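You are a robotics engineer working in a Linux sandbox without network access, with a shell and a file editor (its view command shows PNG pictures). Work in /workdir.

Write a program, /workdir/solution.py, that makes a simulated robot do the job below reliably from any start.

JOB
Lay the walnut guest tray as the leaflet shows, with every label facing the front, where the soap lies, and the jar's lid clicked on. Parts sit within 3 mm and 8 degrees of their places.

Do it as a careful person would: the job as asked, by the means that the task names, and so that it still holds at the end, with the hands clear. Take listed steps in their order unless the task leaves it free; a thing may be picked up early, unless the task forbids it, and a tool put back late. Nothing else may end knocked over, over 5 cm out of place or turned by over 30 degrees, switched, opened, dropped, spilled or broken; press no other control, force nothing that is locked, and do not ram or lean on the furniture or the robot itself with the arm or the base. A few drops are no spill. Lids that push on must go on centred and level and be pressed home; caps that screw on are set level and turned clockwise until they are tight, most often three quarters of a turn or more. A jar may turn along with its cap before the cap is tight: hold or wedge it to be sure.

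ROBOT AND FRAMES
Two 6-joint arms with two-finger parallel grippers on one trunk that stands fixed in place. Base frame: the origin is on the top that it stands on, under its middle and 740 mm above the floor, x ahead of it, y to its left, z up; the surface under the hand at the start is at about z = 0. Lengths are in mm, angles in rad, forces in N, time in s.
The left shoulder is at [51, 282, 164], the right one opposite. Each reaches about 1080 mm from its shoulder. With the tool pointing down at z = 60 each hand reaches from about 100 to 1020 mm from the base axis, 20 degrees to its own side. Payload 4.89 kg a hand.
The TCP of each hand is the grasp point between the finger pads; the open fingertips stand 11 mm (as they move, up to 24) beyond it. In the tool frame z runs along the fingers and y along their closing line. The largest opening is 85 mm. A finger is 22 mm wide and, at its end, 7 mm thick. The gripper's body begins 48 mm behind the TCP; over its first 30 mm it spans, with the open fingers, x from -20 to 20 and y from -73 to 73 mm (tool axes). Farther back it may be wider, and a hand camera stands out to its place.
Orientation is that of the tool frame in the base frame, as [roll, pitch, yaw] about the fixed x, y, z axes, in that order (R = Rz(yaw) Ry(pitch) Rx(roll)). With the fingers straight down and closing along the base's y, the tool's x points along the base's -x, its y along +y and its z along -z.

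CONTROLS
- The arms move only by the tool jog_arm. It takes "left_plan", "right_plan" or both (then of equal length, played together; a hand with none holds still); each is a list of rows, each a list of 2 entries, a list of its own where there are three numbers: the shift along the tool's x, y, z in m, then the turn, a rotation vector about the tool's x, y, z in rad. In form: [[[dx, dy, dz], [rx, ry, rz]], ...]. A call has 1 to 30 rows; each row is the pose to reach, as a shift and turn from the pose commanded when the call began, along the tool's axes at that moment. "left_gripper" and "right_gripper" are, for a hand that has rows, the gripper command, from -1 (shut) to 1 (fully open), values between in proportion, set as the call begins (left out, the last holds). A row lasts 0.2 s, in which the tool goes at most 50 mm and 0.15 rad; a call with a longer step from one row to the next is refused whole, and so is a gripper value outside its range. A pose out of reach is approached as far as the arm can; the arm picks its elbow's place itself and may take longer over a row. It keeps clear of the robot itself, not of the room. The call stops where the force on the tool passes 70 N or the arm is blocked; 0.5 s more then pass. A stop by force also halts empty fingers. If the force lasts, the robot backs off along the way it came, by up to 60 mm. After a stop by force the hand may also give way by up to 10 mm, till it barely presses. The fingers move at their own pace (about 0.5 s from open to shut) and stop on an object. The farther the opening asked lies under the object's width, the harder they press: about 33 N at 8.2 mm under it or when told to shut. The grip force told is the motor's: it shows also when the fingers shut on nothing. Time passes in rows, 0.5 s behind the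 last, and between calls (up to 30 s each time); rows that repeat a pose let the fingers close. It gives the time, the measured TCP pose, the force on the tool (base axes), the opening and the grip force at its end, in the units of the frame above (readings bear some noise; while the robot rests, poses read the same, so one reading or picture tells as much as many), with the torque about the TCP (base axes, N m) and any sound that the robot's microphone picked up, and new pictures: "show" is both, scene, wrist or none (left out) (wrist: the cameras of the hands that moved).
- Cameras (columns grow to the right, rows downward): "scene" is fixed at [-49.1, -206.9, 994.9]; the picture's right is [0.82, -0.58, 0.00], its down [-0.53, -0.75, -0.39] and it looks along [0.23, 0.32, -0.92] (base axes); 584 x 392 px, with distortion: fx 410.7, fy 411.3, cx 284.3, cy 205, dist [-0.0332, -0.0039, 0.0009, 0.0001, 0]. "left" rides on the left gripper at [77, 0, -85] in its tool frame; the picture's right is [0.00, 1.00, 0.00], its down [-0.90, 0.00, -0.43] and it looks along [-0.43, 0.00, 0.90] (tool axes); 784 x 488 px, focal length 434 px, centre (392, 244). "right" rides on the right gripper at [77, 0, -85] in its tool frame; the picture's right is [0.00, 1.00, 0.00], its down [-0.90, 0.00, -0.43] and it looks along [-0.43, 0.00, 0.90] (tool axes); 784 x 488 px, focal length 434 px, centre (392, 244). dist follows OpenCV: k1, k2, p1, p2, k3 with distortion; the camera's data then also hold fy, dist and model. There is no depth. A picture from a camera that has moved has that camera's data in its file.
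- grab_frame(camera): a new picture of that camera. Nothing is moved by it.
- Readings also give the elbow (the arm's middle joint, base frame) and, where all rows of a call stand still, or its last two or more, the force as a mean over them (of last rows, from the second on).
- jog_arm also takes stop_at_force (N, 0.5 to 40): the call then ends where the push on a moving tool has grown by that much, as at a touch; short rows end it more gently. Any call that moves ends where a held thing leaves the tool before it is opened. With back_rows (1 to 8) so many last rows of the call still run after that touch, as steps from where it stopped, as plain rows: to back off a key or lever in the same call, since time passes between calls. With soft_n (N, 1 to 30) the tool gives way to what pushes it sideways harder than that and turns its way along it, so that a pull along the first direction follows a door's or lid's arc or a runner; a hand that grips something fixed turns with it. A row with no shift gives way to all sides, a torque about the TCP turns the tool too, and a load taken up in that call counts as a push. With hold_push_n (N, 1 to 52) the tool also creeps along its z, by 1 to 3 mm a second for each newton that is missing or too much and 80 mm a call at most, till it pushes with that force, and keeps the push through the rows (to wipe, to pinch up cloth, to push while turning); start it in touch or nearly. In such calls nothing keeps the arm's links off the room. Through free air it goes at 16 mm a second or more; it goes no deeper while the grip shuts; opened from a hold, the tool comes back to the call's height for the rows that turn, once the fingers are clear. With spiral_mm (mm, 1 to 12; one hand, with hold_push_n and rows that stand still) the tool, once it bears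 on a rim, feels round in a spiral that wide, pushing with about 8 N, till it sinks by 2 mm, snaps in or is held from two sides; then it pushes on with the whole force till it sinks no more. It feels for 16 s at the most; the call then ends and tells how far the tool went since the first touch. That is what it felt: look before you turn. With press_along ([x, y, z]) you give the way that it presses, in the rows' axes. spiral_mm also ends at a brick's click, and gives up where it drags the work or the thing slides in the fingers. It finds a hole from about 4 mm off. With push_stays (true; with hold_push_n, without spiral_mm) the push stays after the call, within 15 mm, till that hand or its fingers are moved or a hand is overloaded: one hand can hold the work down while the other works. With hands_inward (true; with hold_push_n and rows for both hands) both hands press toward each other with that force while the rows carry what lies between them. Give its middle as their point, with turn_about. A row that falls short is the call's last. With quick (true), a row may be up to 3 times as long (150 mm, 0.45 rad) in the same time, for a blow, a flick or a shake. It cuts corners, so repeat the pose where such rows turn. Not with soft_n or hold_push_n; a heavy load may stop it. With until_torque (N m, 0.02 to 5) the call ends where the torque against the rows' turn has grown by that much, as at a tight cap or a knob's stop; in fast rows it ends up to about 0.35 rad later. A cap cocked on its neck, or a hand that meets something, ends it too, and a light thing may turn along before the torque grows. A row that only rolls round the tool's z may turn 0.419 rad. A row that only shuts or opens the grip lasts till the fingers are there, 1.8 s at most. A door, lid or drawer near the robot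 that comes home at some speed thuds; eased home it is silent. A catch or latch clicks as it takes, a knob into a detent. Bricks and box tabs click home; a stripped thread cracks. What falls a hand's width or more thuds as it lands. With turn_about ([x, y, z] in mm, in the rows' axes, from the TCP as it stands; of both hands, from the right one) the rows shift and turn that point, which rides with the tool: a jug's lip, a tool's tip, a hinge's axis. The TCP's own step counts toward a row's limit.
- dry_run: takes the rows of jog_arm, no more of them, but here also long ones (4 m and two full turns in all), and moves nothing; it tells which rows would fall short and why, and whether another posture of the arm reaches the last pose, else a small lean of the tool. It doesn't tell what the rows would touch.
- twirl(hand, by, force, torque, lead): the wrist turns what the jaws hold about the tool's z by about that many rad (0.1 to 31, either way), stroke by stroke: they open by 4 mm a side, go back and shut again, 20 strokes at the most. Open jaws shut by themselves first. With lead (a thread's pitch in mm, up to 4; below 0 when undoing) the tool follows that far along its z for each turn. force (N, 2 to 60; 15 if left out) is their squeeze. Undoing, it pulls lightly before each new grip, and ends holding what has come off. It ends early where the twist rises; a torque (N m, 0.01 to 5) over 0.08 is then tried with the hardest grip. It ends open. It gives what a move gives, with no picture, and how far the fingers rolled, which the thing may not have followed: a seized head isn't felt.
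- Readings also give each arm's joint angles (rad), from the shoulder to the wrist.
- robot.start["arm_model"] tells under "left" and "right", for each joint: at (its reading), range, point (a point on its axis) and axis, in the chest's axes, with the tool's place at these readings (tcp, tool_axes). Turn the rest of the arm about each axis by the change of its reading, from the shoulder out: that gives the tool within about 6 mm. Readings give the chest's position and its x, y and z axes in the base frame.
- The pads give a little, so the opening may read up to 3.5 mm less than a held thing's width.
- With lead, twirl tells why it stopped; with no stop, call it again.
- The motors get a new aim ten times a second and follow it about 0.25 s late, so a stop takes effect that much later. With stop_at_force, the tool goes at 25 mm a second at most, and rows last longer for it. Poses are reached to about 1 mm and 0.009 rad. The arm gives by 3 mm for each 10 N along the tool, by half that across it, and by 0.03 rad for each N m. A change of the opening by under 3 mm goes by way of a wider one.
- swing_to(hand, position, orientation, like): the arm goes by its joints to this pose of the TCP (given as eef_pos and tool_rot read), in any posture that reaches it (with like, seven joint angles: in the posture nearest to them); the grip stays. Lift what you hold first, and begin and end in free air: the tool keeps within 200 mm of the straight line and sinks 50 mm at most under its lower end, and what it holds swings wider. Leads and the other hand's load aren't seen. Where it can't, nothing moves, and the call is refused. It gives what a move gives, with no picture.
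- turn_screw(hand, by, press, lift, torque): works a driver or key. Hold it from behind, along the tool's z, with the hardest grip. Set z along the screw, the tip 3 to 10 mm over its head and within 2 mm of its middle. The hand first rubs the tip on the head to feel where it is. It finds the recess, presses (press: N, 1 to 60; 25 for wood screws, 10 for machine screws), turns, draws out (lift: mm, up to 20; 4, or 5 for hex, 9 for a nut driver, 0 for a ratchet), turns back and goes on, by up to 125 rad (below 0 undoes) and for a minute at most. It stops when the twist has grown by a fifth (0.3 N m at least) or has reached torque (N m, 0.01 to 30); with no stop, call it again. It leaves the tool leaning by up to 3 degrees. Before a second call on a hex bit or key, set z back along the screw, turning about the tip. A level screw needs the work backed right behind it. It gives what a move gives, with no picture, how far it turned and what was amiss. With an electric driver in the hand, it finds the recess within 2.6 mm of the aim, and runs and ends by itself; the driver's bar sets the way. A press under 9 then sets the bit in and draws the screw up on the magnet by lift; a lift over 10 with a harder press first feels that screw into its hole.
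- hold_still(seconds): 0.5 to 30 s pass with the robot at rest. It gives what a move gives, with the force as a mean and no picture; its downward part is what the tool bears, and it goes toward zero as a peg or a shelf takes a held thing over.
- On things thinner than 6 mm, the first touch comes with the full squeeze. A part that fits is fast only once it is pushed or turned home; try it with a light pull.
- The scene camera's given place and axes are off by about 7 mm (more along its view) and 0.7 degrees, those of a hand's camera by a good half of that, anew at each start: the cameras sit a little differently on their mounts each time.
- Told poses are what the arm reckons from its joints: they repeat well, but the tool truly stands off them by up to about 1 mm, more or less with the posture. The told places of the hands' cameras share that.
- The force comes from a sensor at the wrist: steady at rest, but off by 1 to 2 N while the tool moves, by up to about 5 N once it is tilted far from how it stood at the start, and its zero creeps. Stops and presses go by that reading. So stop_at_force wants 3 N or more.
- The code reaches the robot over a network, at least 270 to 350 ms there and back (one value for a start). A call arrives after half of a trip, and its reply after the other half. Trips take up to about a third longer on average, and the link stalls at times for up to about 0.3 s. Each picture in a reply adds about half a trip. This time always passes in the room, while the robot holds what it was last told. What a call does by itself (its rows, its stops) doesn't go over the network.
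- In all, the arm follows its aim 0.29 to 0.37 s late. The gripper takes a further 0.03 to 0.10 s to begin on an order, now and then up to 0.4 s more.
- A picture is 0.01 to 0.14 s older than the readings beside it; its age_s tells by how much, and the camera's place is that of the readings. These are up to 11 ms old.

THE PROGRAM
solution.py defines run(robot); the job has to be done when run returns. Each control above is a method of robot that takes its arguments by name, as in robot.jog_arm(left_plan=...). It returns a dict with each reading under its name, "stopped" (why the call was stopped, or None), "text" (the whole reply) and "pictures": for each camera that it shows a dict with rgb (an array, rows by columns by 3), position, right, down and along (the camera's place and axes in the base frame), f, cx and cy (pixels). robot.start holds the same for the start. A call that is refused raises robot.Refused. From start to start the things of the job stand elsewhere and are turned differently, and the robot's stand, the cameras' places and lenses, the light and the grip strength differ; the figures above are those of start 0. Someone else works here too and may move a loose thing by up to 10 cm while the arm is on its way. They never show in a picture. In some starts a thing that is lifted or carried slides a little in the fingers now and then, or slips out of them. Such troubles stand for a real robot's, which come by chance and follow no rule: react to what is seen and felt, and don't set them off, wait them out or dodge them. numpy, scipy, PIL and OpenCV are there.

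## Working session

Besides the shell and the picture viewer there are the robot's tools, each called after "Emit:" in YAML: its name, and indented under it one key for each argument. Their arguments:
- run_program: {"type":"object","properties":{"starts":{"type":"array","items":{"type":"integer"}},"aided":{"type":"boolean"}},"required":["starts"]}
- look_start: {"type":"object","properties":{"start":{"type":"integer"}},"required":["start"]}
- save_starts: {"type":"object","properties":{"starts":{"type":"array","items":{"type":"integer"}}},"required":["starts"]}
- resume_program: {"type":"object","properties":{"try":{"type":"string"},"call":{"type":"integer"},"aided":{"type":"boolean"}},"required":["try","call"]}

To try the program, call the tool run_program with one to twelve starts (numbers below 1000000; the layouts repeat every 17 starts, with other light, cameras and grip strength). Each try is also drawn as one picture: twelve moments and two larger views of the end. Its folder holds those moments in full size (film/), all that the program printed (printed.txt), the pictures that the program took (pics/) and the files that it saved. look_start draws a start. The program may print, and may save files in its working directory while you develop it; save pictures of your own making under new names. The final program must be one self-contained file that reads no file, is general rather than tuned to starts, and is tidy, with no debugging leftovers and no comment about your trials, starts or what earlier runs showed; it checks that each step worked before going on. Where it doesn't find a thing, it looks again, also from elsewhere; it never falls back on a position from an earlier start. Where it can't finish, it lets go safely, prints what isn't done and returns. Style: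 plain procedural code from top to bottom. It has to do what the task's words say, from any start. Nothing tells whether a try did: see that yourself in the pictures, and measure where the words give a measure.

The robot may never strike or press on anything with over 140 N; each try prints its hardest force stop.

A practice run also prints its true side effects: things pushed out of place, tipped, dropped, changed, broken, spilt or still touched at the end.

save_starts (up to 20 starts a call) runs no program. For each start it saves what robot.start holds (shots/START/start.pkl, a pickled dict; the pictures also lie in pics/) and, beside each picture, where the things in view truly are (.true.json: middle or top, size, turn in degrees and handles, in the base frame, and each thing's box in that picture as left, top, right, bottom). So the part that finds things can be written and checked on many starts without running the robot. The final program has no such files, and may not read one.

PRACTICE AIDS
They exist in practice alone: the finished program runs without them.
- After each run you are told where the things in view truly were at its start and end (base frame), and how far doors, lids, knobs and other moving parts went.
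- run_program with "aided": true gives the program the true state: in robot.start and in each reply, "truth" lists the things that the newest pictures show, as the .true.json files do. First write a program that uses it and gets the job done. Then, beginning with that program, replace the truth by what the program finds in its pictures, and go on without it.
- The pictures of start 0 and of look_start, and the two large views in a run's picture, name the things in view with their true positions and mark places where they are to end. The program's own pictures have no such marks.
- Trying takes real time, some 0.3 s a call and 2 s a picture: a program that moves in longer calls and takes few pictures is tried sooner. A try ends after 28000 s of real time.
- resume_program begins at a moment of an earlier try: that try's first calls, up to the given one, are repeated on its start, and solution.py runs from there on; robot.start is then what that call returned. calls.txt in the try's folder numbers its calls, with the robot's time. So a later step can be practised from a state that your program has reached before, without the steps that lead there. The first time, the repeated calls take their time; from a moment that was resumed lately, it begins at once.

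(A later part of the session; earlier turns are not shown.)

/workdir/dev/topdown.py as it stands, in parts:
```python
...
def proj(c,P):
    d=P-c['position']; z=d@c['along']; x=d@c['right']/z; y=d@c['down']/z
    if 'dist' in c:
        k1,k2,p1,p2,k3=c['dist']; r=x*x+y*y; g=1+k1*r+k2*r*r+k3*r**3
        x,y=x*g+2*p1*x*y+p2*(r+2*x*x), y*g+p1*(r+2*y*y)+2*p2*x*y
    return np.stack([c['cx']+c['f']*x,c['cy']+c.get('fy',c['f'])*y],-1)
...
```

View /workdir/tmp/a.png

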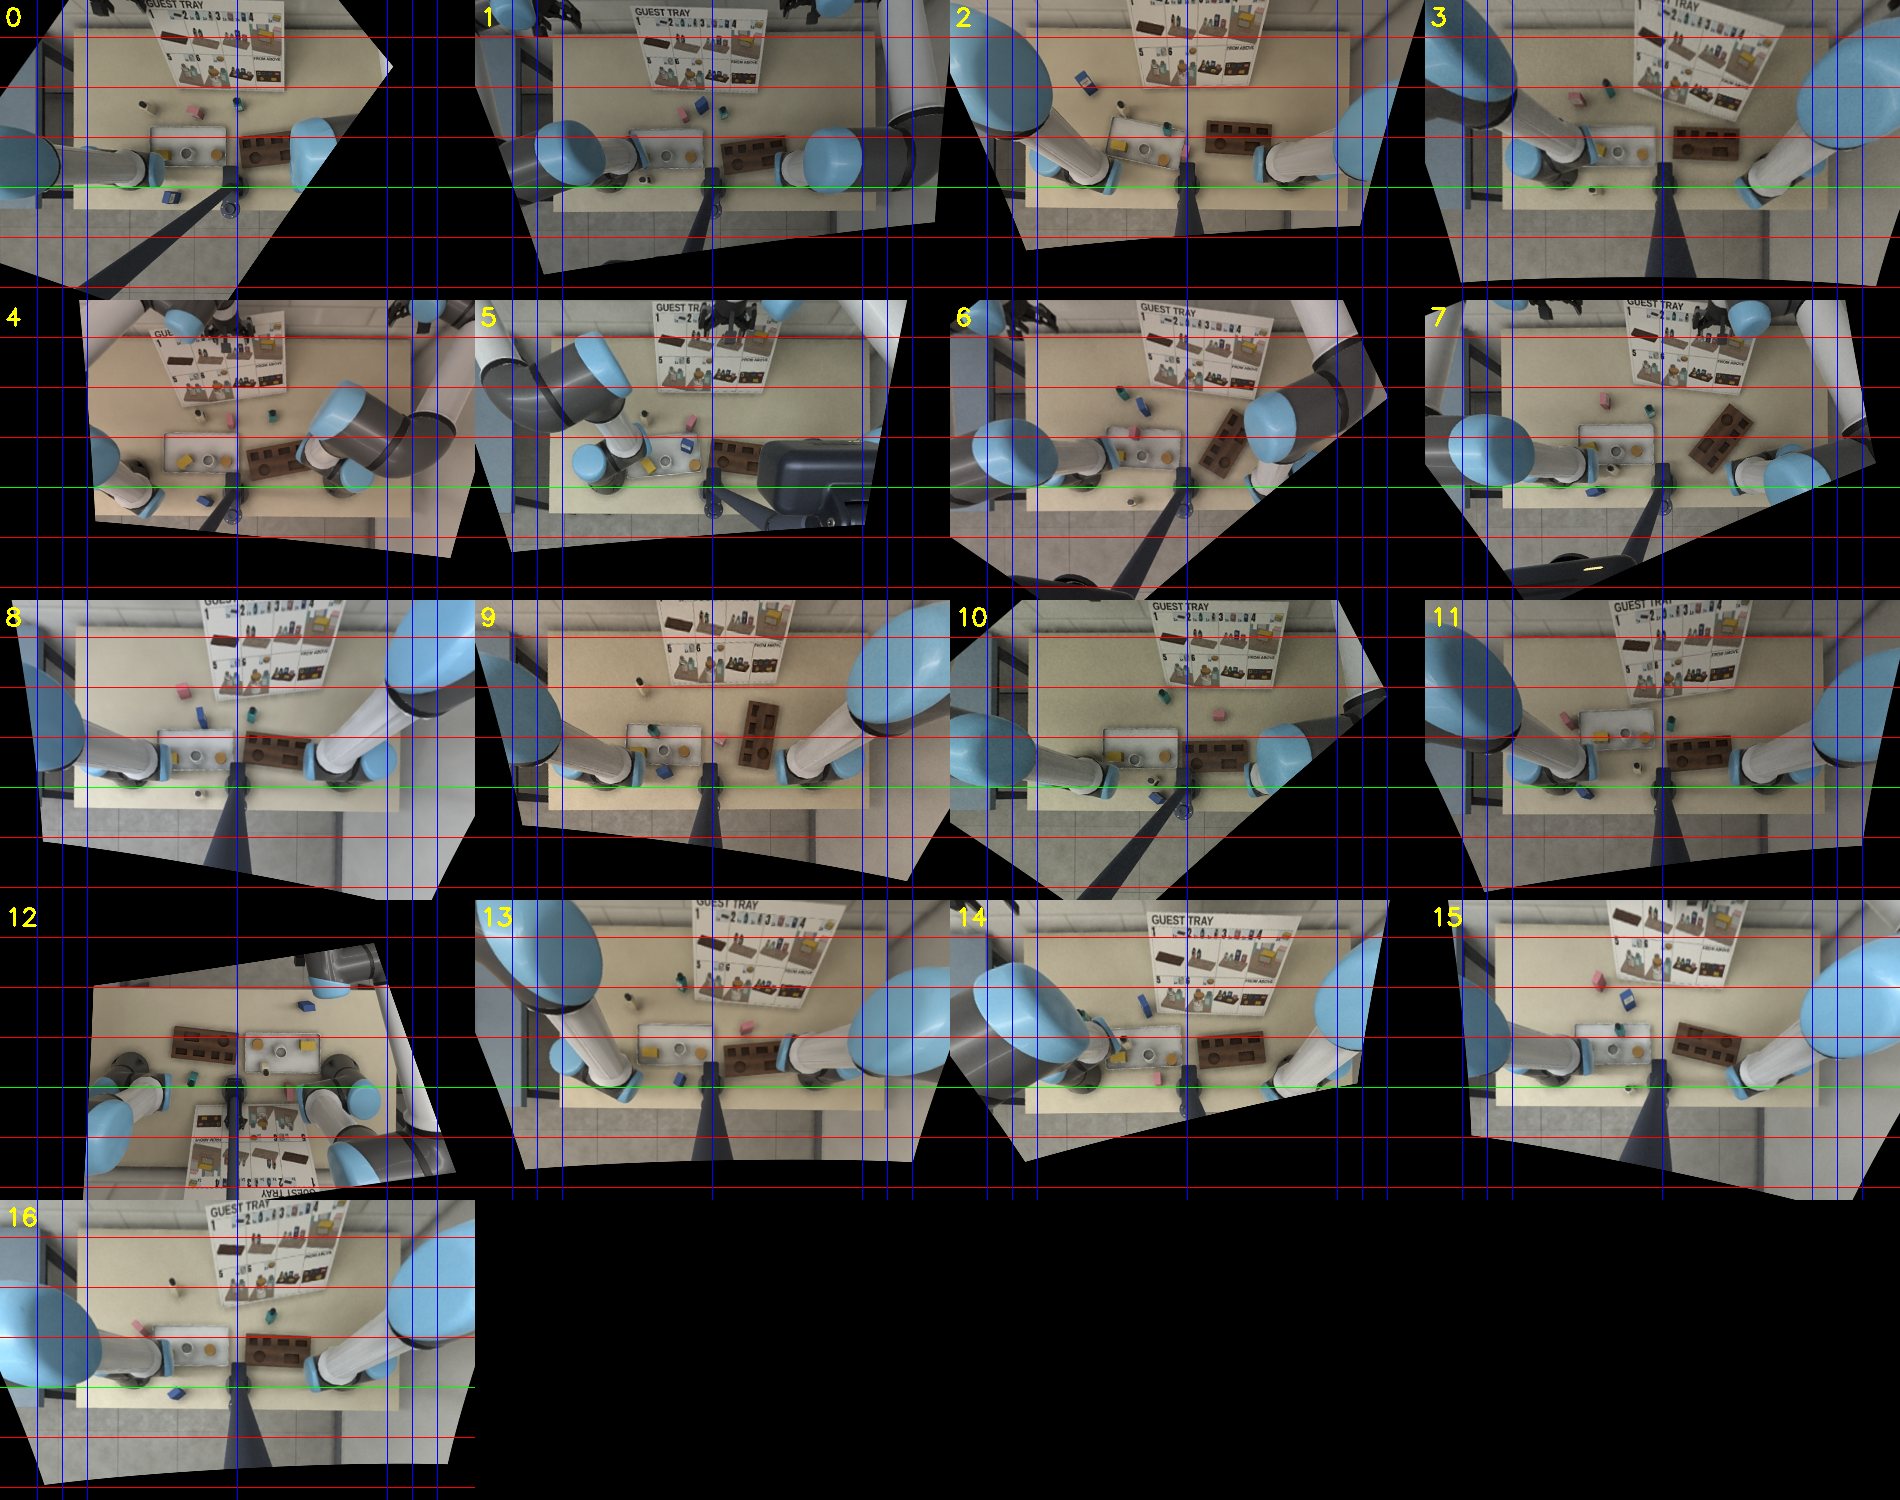

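View /workdir/tmp/b.png

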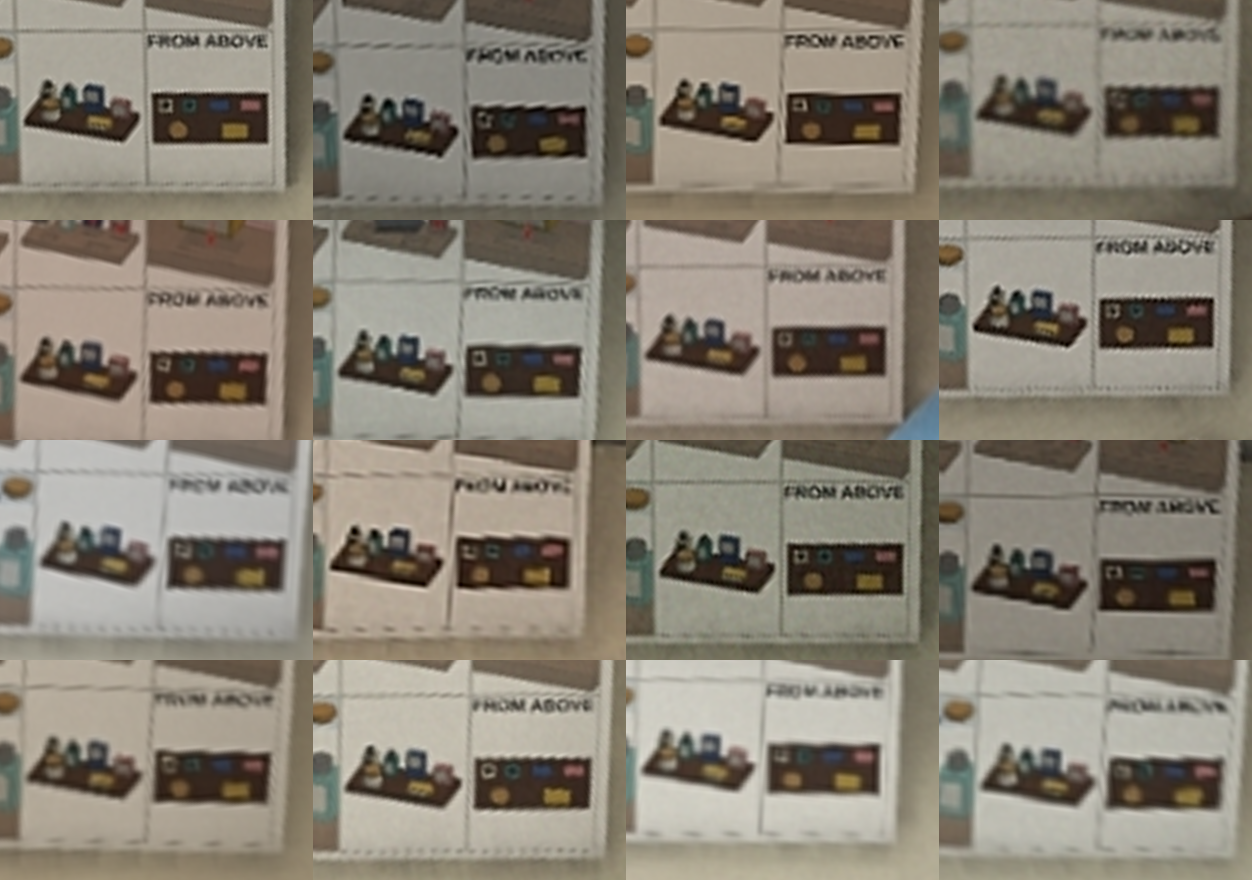

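```bash
cd /workdir; cat > dev/kin.py <<'EOF'
import numpy as np
from scipy.spatial.transform import Rotation as Rot
SIDE={'right':1.0,'left':-1.0}
QLO=np.array([-2.967,-1.658,0.035,-1.152,-2.967,-3.054]); QHI=np.array([2.967,1.955,2.862,4.765,2.967,3.054])
def rx(a): return Rot.from_rotvec(np.multiply.outer(a,[1,0,0])).as_matrix()
def ry(a): return Rot.from_rotvec(np.multiply.outer(a,[0,1,0])).as_matrix()
def rz(a): return Rot.from_rotvec(np.multiply.outer(a,[0,0,1])).as_matrix()
FLIP=np.diag([-1.,1,-1])
def fk(h,q):
    q=np.atleast_2d(q); s=SIDE[h]; M=np.array([1,s,1.])
    R1=rz(q[:,0]); B=np.array([60,-420,164.])
    sh=B+R1@[0,138,0]; R2=R1@ry(q[:,1]); el=sh+R2@[0,-131,425]; R3=R2@ry(q[:,2]); w1=el+R3@[0,0,392]
    R4=R3@ry(-q[:,3]); w2=w1+R4@[0,127,0]; w3=w2+R4@[100,0,0]; R5=R4@rx(np.pi/2-q[:,4])
    tcp=w3+R5@[0,0,-242]; R=R5@rz(-q[:,5])@FLIP
    return tcp*M,R*M[:,None]*M[None,:],dict(B=B*M,sh=sh*M,el=el*M,w1=w1*M,w2=w2*M,w3=w3*M,lat=R1[:,:,1]*M)
def ik(h,p,R):
    s=SIDE[h]; M=np.array([1,s,1.]); p=np.atleast_2d(p)*M; R=R.reshape(-1,3,3)*M[:,None]*M[None,:]
    W=p-242*R[:,:,2]-[60,-420,164.]
    d=np.hypot(W[:,0],W[:,1]); ok=d>135
    q1=np.arctan2(W[:,1],W[:,0])-np.arcsin(134/np.maximum(d,135))
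    R1=rz(q1); L=R1.transpose(0,2,1)@R@FLIP
    z=L[:,:,2]; phi=np.arctan2(z[:,0],z[:,2]); b=-np.arcsin(np.clip(z[:,1],-1,1))
    K=(ry(phi)@rx(b)).transpose(0,2,1)@L; q6=-np.arctan2(K[:,1,0],K[:,0,0])
    u=np.sqrt(np.maximum(d*d-134**2,0))-100*np.cos(phi); v=W[:,2]+100*np.sin(phi)
    c=(u*u+v*v-425**2-392**2)/(2*425*392); ok&=abs(c)<1
    q3=np.arccos(np.clip(c,-1,1)); q2=np.arctan2(u,v)-np.arctan2(392*np.sin(q3),425+392*np.cos(q3))
    q=np.stack([q1,q2,q3,q2+q3-phi,np.pi/2-b,q6],1)
    return q,ok&(q>QLO).all(1)&(q<QHI).all(1)
def down(yaw,tilt=0,roll=0):
    return rz(np.radians(yaw))@ry(np.radians(-tilt))@rx(np.radians(roll))@FLIP
def pose(r,h):
    return np.array(r[h+'_eef_pos'],float), Rot.from_euler('xyz',r[h+'_tool_rot']).as_matrix()
def joints(r,h): return np.delete(np.array(r[h+'_joint angles']),2)
CAMP=np.array([77,0,-85.]); CAMA=np.array([-0.43,0,0.9028])
def lookat(pt,yaw,elev,dist):
    R=down(yaw,90-elev-25.47)
    return np.array(pt)-R@CAMA*dist-R@CAMP,R
def jrows(h,r,p1,R1):
    p0,R0=pose(r,h); q0=joints(r,h); q1,ok=ik(h,p1,R1); 
    if not ok[0]: return None
    q0=ik(h,p0,R0)[0][0]
    for n in range(1,200):
        P,R,_=fk(h,np.linspace(q0,q1[0],n+1))
        if np.linalg.norm(np.diff(P,axis=0),axis=1).max()<45 and Rot.from_matrix(R[:-1].transpose(0,2,1)@R[1:]).magnitude().max()<.135: break
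    return P[1:],R[1:]
def rel(p0,R0,P,R): return [[list(R0.T@(a-p0)/1000),list(Rot.from_matrix(R0.T@b).as_rotvec())] for a,b in zip(P,R)]
def jgo(robot,r,h,p1,R1,**k):
    pr=jrows(h,r,np.array(p1,float),R1)
    if pr is None: print('no ik',h,p1); return r
    P,R=pr
    for i in range(0,len(P),30):
        p0,R0=pose(r,h)
        r=robot.jog_arm(**{h+'_plan':rel(p0,R0,P[i:i+30],R[i:i+30])},**(k if i+30>=len(P) else {}))
        if r['stopped']: print('STOP',r['stopped']); break
    e=np.linalg.norm(pose(r,h)[0]-p1)
    if e>3: print('short',h,p1,e,r['text'][-300:])
    return r
if __name__=='__main__':
    import pickle
    for s in (0,4,12):
        d=pickle.load(open(f'/workdir/shots/{s}/start.pkl','rb'))
        for h in SIDE:
            p,R=pose(d,h); q=joints(d,h); print(ik(h,p,R)[0].round(3)-q, (fk(h,q)[0]-p).round(1), abs(fk(h,q)[1]-R).max())
    q=np.array([.5,.1,1.5,1.2,1.1,2]); print(ik('left',*fk('left',q)[:2]))
EOF
python3 dev/kin.py
cat > solution.py <<'EOF'
import sys; sys.path.insert(0,'/workdir/dev')
from kin import *
import pickle
def run(robot):
    r=robot.start; log=[]
    def go(h,p,R,tag=None,**k):
        nonlocal r
        if tag: k['show']='wrist'
        r=jgo(robot,r,h,p,R,**k)
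        if tag:
            log.append((tag,h,{a:b for a,b in r.items()})); pickle.dump(log,open('log.pkl','wb'))
    go('right',[500,-220,400],down(0))
    go('left',[499,256,380],down(0))
    go('left',[300,400,350],down(0))
    go('right',[330,-220,350],down(0))
    go('right',*lookat([152,-145,21],0,80,300),tag='tray')
    go('right',*lookat([152,-145,21],90,70,220),tag='tray')
    go('right',[250,-250,300],down(100))
    go('right',*lookat([0,0,120],90,20,330),tag='mast')
    go('right',*lookat([0,0,400],90,0,330),tag='mast')
    go('right',[250,-250,350],down(100))
    go('right',*lookat([0,0,120],160,25,350),tag='mast')
    go('right',[300,-200,350],down(100))
    go('right',*lookat([315,-14,41],20,45,220),tag='rinse')
    go('right',[330,-220,350],down(90))
    go('left',[300,200,250],down(0))
    go('right',*lookat([300,200,340],90,0,380),tag='grip')
    go('left',[300,200,250],down(90))
    go('right',*lookat([300,200,340],90,0,380),tag='grip')
    go('left',[300,200,250],down(90),left_gripper=-1)
    go('right',*lookat([300,200,340],90,0,380),tag='grip')
    go('left',[300,200,250],down(90),left_gripper=1)
    go('right',[330,-320,350],down(0))
    go('left',[300,300,300],down(0))
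    go('left',*lookat([300,330,41],-100,45,220),tag='lotion')
    go('left',[300,300,300],down(-90))
    go('left',*lookat([126,180,27],-150,55,220),tag='jar')
    go('left',*lookat([127,74,13],-140,40,200),tag='lid')
    go('left',[300,300,300],down(-90))
    go('left',[300,200,300],down(0))
    go('left',*lookat([126,240,27],20,60,200),tag='soap')
EOF
```

```text
[[ 0.    -0.001 -0.001  0.001  0.    -0.001]] [[-0.3  0.2 -0.6]] 0.0019516936265098867
[[ 0.001  0.     0.    -0.001  0.     0.   ]] [[ 0.3  0.5 -0.3]] 0.0015926541493111535
[[-0.001 -0.002  0.001  0.001 -0.003  0.   ]] [[-0.1 -0.4 -0.6]] 0.003259055237936041
[[0.    0.001 0.    0.    0.001 0.001]] [[-0.2  0.   0.4]] 0.001326697595630265
[[0.001 0.    0.001 0.    0.    0.001]] [[ 0.7 -0.6  0.4]] 0.0006465150527839509
[[ 0.     0.     0.001 -0.002  0.     0.   ]] [[ 0.6 -0.4  0.2]] 0.002003242678332848
(array([[0.5, 0.1, 1.5, 1.2, 1.1, 2. ]]), array([ True]))
```

Emit:
run_program:
  starts: [0]

```text
start 0: the program ran to its end; ended at 69 s after 28 calls; force stops 0; side effects: none; picture: runs/003_start0/film.png
truly, at the start (base frame, mm): walnut guest tray middle [152.0, -145.0, 11.0], turned -83.0 degrees; body lotion bottle middle [300.0, 330.0, 41.0], turned 166.0 degrees; mouth rinse bottle middle [315.0, -14.0, 41.0], turned -77.0 degrees; dental kit carton middle [-41.0, 235.0, 45.0], turned -16.0 degrees; shower cap carton middle [285.0, 152.0, 31.0], turned -109.0 degrees; wrapped face soap middle [124.0, 285.0, 19.0], turned -90.0 degrees; cotton pad jar middle [126.0, 180.0, 27.0], turned -90.0 degrees; bamboo jar lid middle [127.0, 74.0, 13.0], turned 79.0 degrees; guest tray leaflet middle [481.0, 19.0, 133.0], turned -92.0 degrees; white supply tray middle [160.0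, 190.0, 7.0], turned -90.0 degrees
truly, at the end (base frame, mm): walnut guest tray middle [152.0, -145.0, 11.0], turned -83.0 degrees; body lotion bottle middle [300.0, 330.0, 41.0], turned 166.0 degrees; mouth rinse bottle middle [315.0, -14.0, 41.0], turned -77.0 degrees; dental kit carton middle [-41.0, 235.0, 45.0], turned -16.0 degrees; shower cap carton middle [285.0, 152.0, 31.0], turned -109.0 degrees; wrapped face soap middle [124.0, 285.0, 19.0], turned -90.0 degrees; cotton pad jar middle [126.0, 180.0, 27.0], turned -90.0 degrees; bamboo jar lid middle [127.0, 74.0, 13.0], turned 79.0 degrees; white supply tray middle [160.0, 190.0, 7.0], turned -90.0 degrees; guest tray leaflet middle [481.0, 19.0, 133.0], turned -92.0 degrees
no ik right [-4.34288231e-14 -1.95586032e+02  2.26276733e+02]
no ik right [-4.88807959e-14 -2.20139534e+02  4.32973100e+02]
```

```bash
cd /workdir; python3 -c "
import cv2,numpy as np,pickle
L=pickle.load(open('runs/003_start0/log.pkl','rb'))
ims=[(t,r['pictures'][h]['rgb'][::-1,::-1,::-1]) for t,h,r in L if h in r['pictures']]
print([t for t,_ in ims])
ims=[(255*(i/255)**.75).astype('u1') for _,i in ims]
cv2.imwrite('tmp/a.png',np.vstack([np.hstack([ims[i],ims[j]]) for i,j in [(0,1),(3,7),(8,9),(10,2)]]))
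cv2.imwrite('tmp/b.png',np.vstack([np.hstack([ims[i],ims[j]]) for i,j in [(4,5),(6,2)]]))
"
```

```text
['tray', 'tray', 'mast', 'rinse', 'grip', 'grip', 'grip', 'lotion', 'jar', 'lid', 'soap']
```

View /workdir/tmp/a.png

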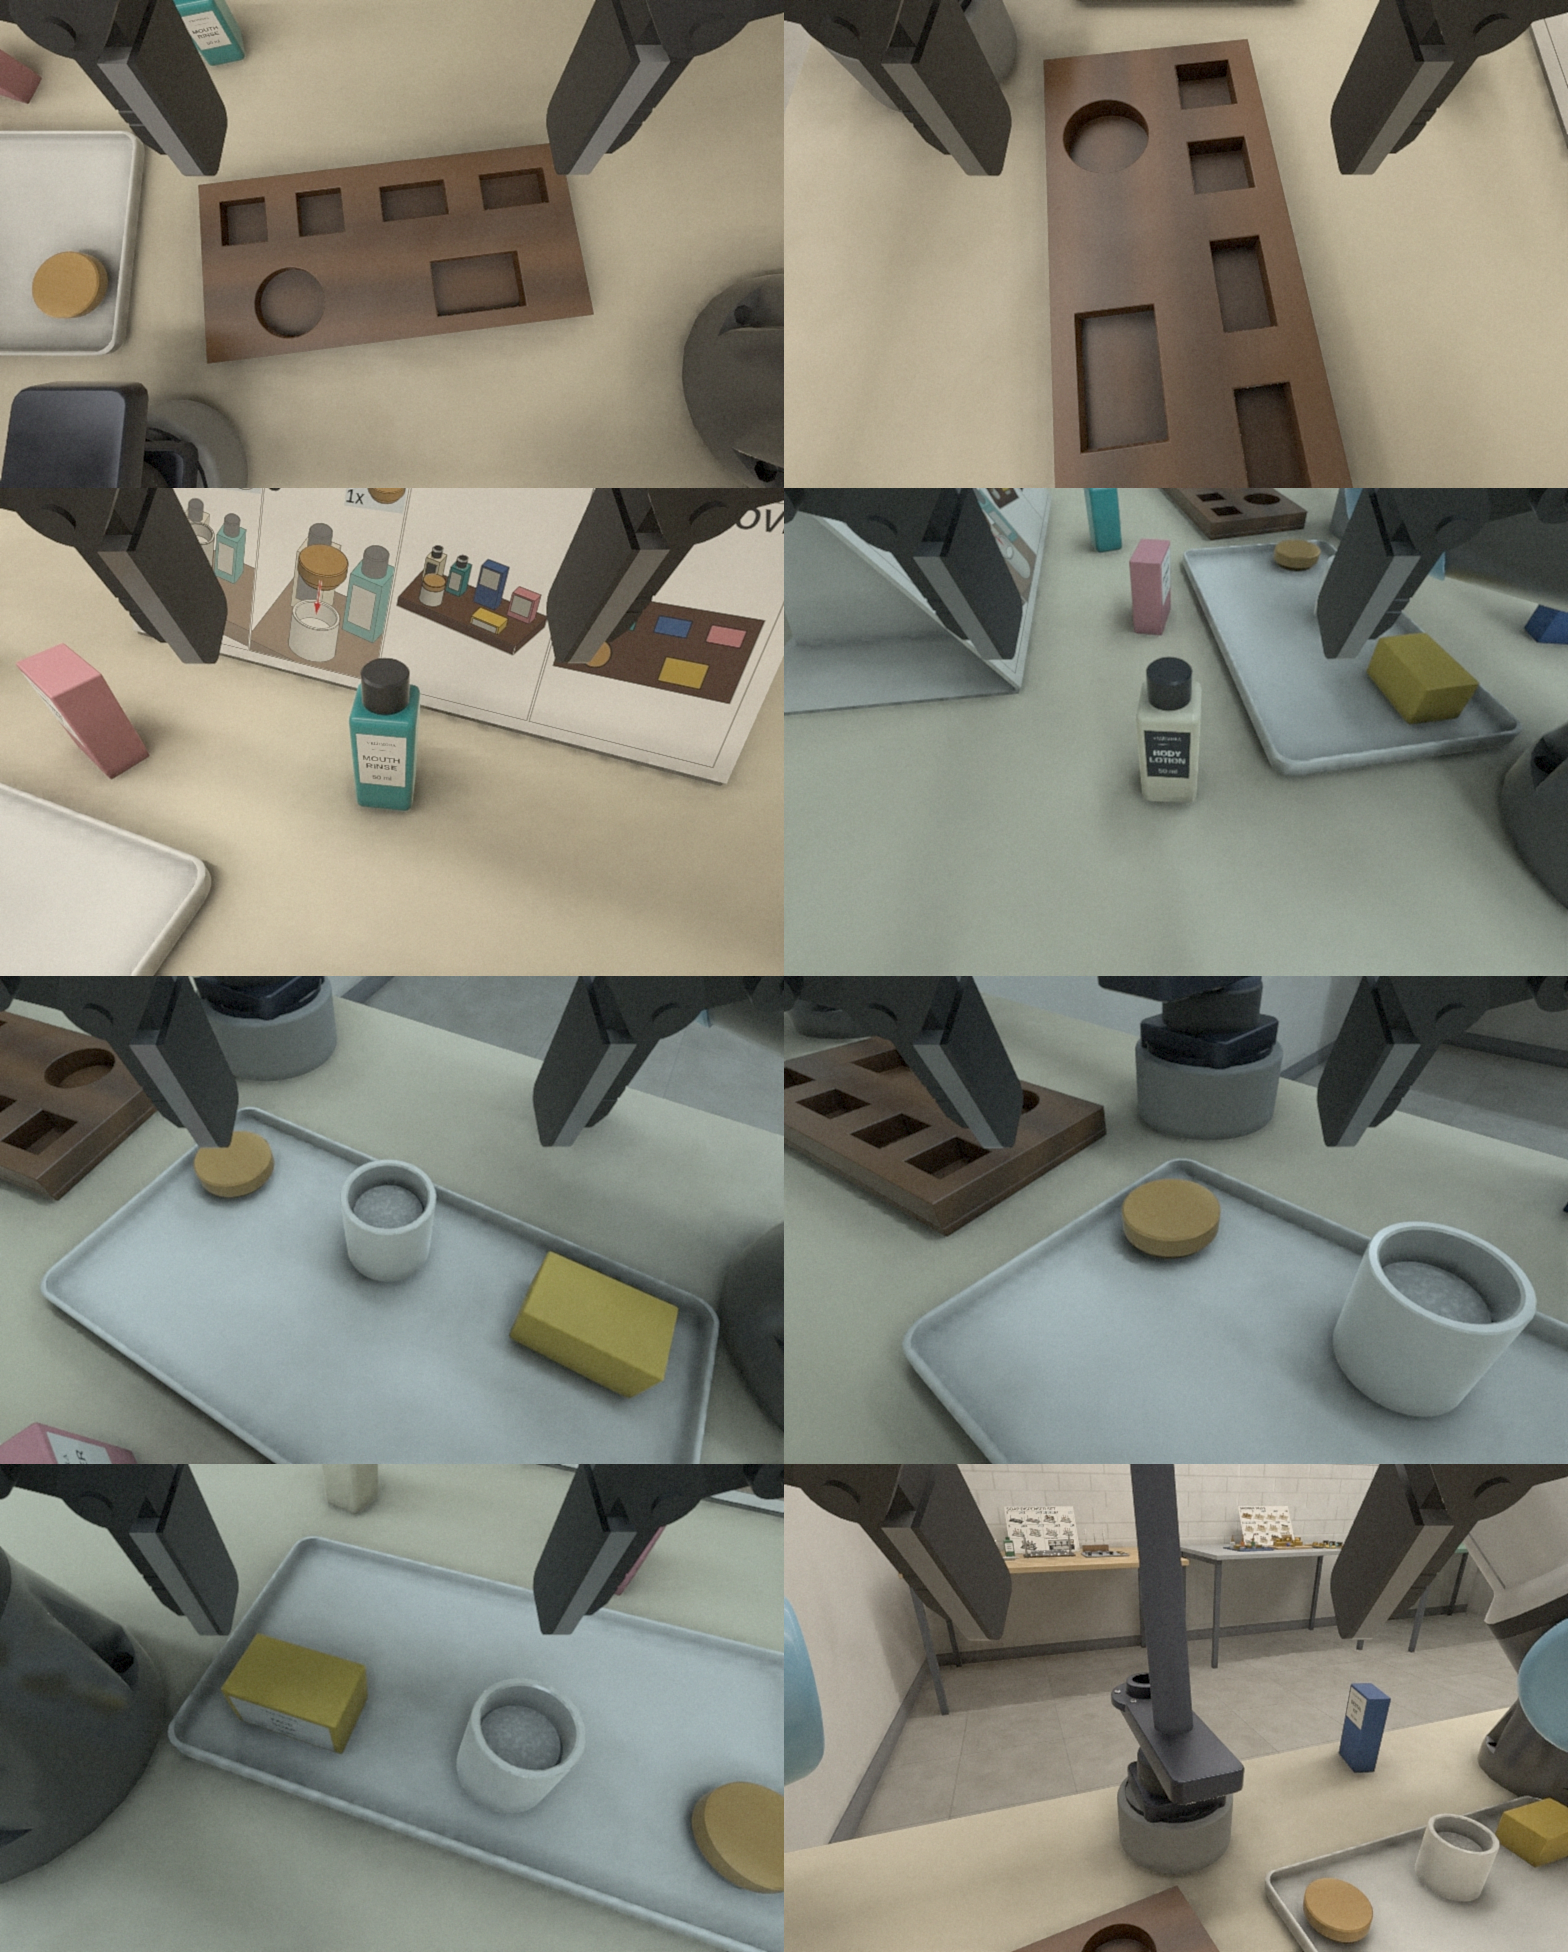

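View /workdir/tmp/b.png

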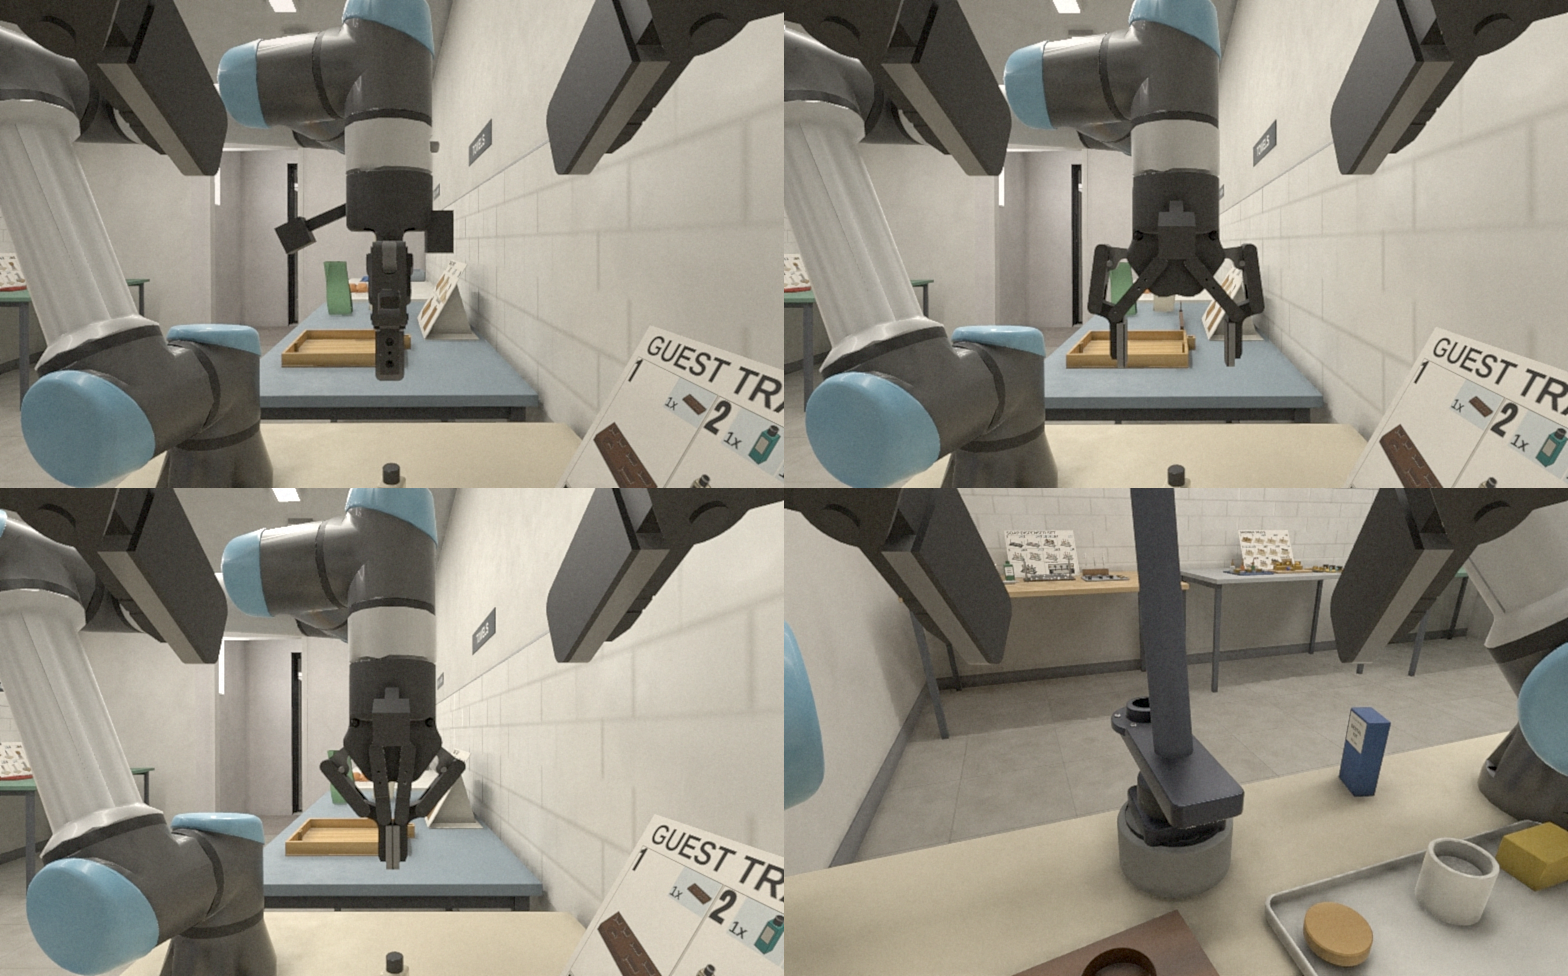

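```bash
cd /workdir; cat > tmp/m.py <<'EOF'
import sys; sys.path.insert(0,'dev')
from topdown import proj
import cv2,numpy as np,pickle
L=pickle.load(open('runs/003_start0/log.pkl','rb'))
C=[r['pictures'][h] for t,h,r in L if h in r['pictures']]
a=np.radians(-83); ex=np.array([np.cos(a),np.sin(a),0]); ey=np.array([-np.sin(a),np.cos(a),0])
o=[]
for c in C[:2]:
    U,V=np.meshgrid(np.arange(-140,140,.2),np.arange(70,-70,-.2))
    uv=proj(c,np.array([152,-145,21])+U[...,None]*ex+V[...,None]*ey).astype('f4')
    im=cv2.remap((255*(c['rgb'][...,::-1]/255)**.55).astype('u1'),uv[...,0],uv[...,1],2)
    for x in range(-140,140,10):
        for y in range(-70,71,10): cv2.circle(im,((x+140)*5,(70-y)*5),1 if x%50 or y%50 else 3,(255,255,0),-1)
    o.append(im)
cv2.imwrite('tmp/a.png',np.vstack(o))
EOF
python3 tmp/m.py
```

```text
(no output)
```

View /workdir/tmp/a.png

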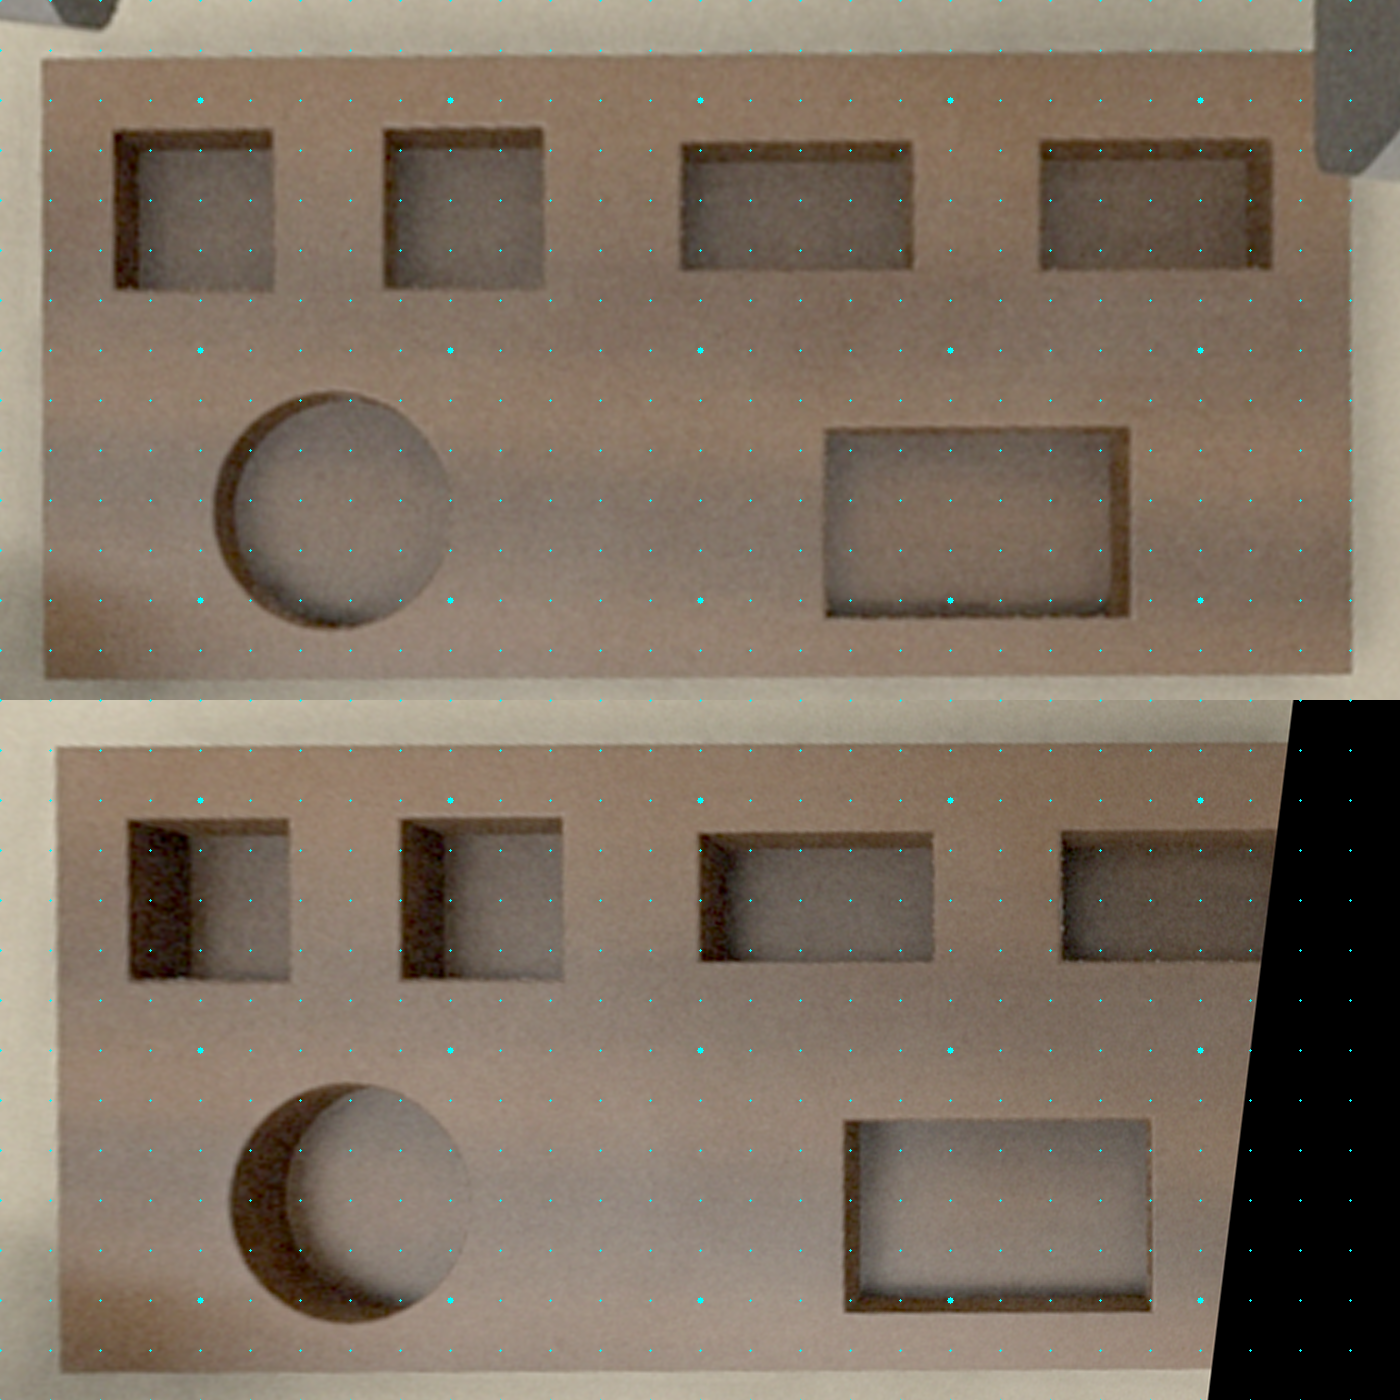

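```bash
cd /workdir; python3 -c "
import pickle
for s in range(17):
    d=pickle.load(open(f'shots/{s}/start.pkl','rb'))
    print(s,[(h,p['f'],p['cx'],p['cy'],p['rgb'].shape[:2],'dist' in p) for h,p in d['pictures'].items()])
" | head -6
cat > solution.py <<'EOF'
import sys; sys.path.insert(0,'/workdir/dev')
from kin import *
import pickle,re
def run(robot):
    r=robot.start; log=[]; pics=[]
    def go(h,p,R,tag=None,**k):
        nonlocal r
        if tag: k['show']='wrist'
        r=jgo(robot,r,h,p,R,**k)
        if tag:
            pics.append((tag,h,{a:b for a,b in r.items()})); pickle.dump(pics,open('log.pkl','wb'))
    go('right',[500,-220,400],down(0))
    go('left',[499,256,380],down(0))
    go('left',[300,600,350],down(0))
    go('right',[330,-220,350],down(0))
    go('right',*lookat([0,0,120],120,20,330),tag='mast')
    go('right',*lookat([0,0,450],130,0,330),tag='mast')
    go('right',[330,-100,350],down(130))
    go('right',*lookat([0,0,150],175,35,300),tag='mast')
    go('right',[330,-100,300],down(60))
    go('right',[250,-150,250],down(45))
    p0,R0=pose(r,'right')
    for z in (30,70,110,160,250,400):
        for az in (0,-45,-90):
            for yaw in (0,90,180):
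                u=np.array([np.cos(np.radians(az)),np.sin(np.radians(az)),0])
                R=down(az+yaw) if az+yaw<170 else down(az+yaw-30)
                a=u*190+[0,0,z]; b=u*0+[0,0,z]
                d=robot.dry_run(right_plan=rel(p0,R0,[a*[1,1,0]+[0,0,250],a,b],[R,R,R]))
                print(z,az,yaw,d['text'][:330])
                log.append((a,b,R,d['text']))
    pickle.dump(log,open('dry.pkl','wb'))
EOF
```

```text
0 [('scene', 410.7, 284.3, 205.0, (392, 584), True), ('right', 434.0, 392.0, 244.0, (488, 784), False), ('left', 434.0, 392.0, 244.0, (488, 784), False)]
1 [('scene', 370.0, 284.3, 205.0, (392, 584), True), ('right', 434.0, 392.0, 244.0, (488, 784), False), ('left', 434.0, 392.0, 244.0, (488, 784), False)]
2 [('scene', 330.1, 284.3, 205.0, (392, 584), True), ('right', 434.0, 392.0, 244.0, (488, 784), False), ('left', 434.0, 392.0, 244.0, (488, 784), False)]
3 [('scene', 266.3, 284.3, 205.0, (392, 584), True), ('right', 434.0, 392.0, 244.0, (488, 784), False), ('left', 434.0, 392.0, 244.0, (488, 784), False)]
4 [('scene', 429.7, 284.3, 205.0, (392, 584), True), ('right', 434.0, 392.0, 244.0, (488, 784), False), ('left', 434.0, 392.0, 244.0, (488, 784), False)]
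5 [('scene', 421.1, 284.3, 205.0, (392, 584), True), ('right', 434.0, 392.0, 244.0, (488, 784), False), ('left', 434.0, 392.0, 244.0, (488, 784), False)]
```

Emit:
run_program:
  starts: [0]

```text
start 0: the program ran to its end; ended at 46 s after 64 calls; force stops 0; side effects: none; picture: runs/004_start0/film.png
truly, at the start (base frame, mm): walnut guest tray middle [152.0, -145.0, 11.0], turned -83.0 degrees; body lotion bottle middle [300.0, 330.0, 41.0], turned 166.0 degrees; mouth rinse bottle middle [315.0, -14.0, 41.0], turned -77.0 degrees; dental kit carton middle [-41.0, 235.0, 45.0], turned -16.0 degrees; shower cap carton middle [285.0, 152.0, 31.0], turned -109.0 degrees; wrapped face soap middle [124.0, 285.0, 19.0], turned -90.0 degrees; cotton pad jar middle [126.0, 180.0, 27.0], turned -90.0 degrees; bamboo jar lid middle [127.0, 74.0, 13.0], turned 79.0 degrees; guest tray leaflet middle [481.0, 19.0, 133.0], turned -92.0 degrees; white supply tray middle [160.0, 190.0, 7.0], turned -90.0 degrees
truly, at the end (base frame, mm): walnut guest tray middle [152.0, -145.0, 11.0], turned -83.0 degrees; body lotion bottle middle [300.0, 330.0, 41.0], turned 166.0 degrees; mouth rinse bottle middle [315.0, -14.0, 41.0], turned -77.0 degrees; dental kit carton middle [-41.0, 235.0, 45.0], turned -16.0 degrees; shower cap carton middle [285.0, 152.0, 31.0], turned -109.0 degrees; wrapped face soap middle [124.0, 285.0, 19.0], turned -90.0 degrees; cotton pad jar middle [126.0, 180.0, 27.0], turned -90.0 degrees; bamboo jar lid middle [127.0, 74.0, 13.0], turned 79.0 degrees; guest tray leaflet middle [481.0, 19.0, 133.0], turned -92.0 degrees; white supply tray middle [160.0, 190.0, 7.0], turned -90.0 degrees
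 right hand would fall short: row 3 (row 3: the arm would meet the robot's body; short by 15.0 mm and 0.0 rad; no clear posture reaches the last pose from here; it does with the tool turned by [-0.07, 0.244, 0.0] rad about the base axes)
250 -45 0 every row is in reach
250 -45 90 right hand would fall short: row 3 (row 3: the arm would meet the robot's body; short by 49.0 mm and 0.0 rad; no clear posture reaches the last pose from here; it does with the tool turned by [0.0, 0.262, 0.0] rad about the base axes)
250 -45 180 every row is in reach
250 -90 0 right hand would fall short: row 3 (row 3: the arm would meet the robot's body; short by 34.0 mm and 0.0 rad; no clear posture reaches the last pose from here)
250 -90 90 right hand would fall short: row 3 (row 3: the arm would meet the robot's body; short by 30.0 mm and 0.0 rad; no clear posture reaches the last pose from here; it does with the tool turned by [0.0, 0.524, 0.0] rad about the base axes)
250 -90 180 right hand would fall short: row 3 (row 3: the arm would meet the robot's body; short by 34.0 mm and 0.0 rad; no clear posture reaches the last pose from here)
400 0 0 right hand would fall short: row 3 (row 3: the arm would meet the robot's body; short by 21.0 mm and 0.0 rad; no clear posture reaches the last pose from here; it does with the tool turned by [-0.192, 0.192, 0.0] rad about the base axes)
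400 0 90 right hand would fall short: row 3 (row 3: the arm would meet the robot's body; short by 13.0 mm and 0.0 rad; no clear posture reaches the last pose from here; it does with the tool turned by [0.0, 0.262, 0.0] rad about the base axes)
400 0 180 every row is in reach
400 -45 0 every row is in reach
400 -45 90 every row is in reach
400 -45 180 every row is in reach
400 -90 0 right hand would fall short: row 3 (row 3: the arm would meet the robot's body; short by 30.0 mm and 0.0 rad; no clear posture reaches the last pose from here; it does with the tool turned by [0.0, 0.262, 0.0] rad about the base axes)
400 -90 90 right hand would fall short: row 3 (row 3: the arm would meet the robot's body; short by 31.0 mm and 0.0 rad; no clear posture reaches the last pose from here; it does with the tool turned by [-0.192, 0.192, 0.0] rad about the base axes)
400 -90 180 right hand would fall short: row 3 (row 3: the arm would meet the robot's body; short by 30.0 mm and 0.0 rad; no clear posture reaches the last pose from here; it does with the tool turned by [0.0, 0.262, 0.0] rad about the base axes)
```

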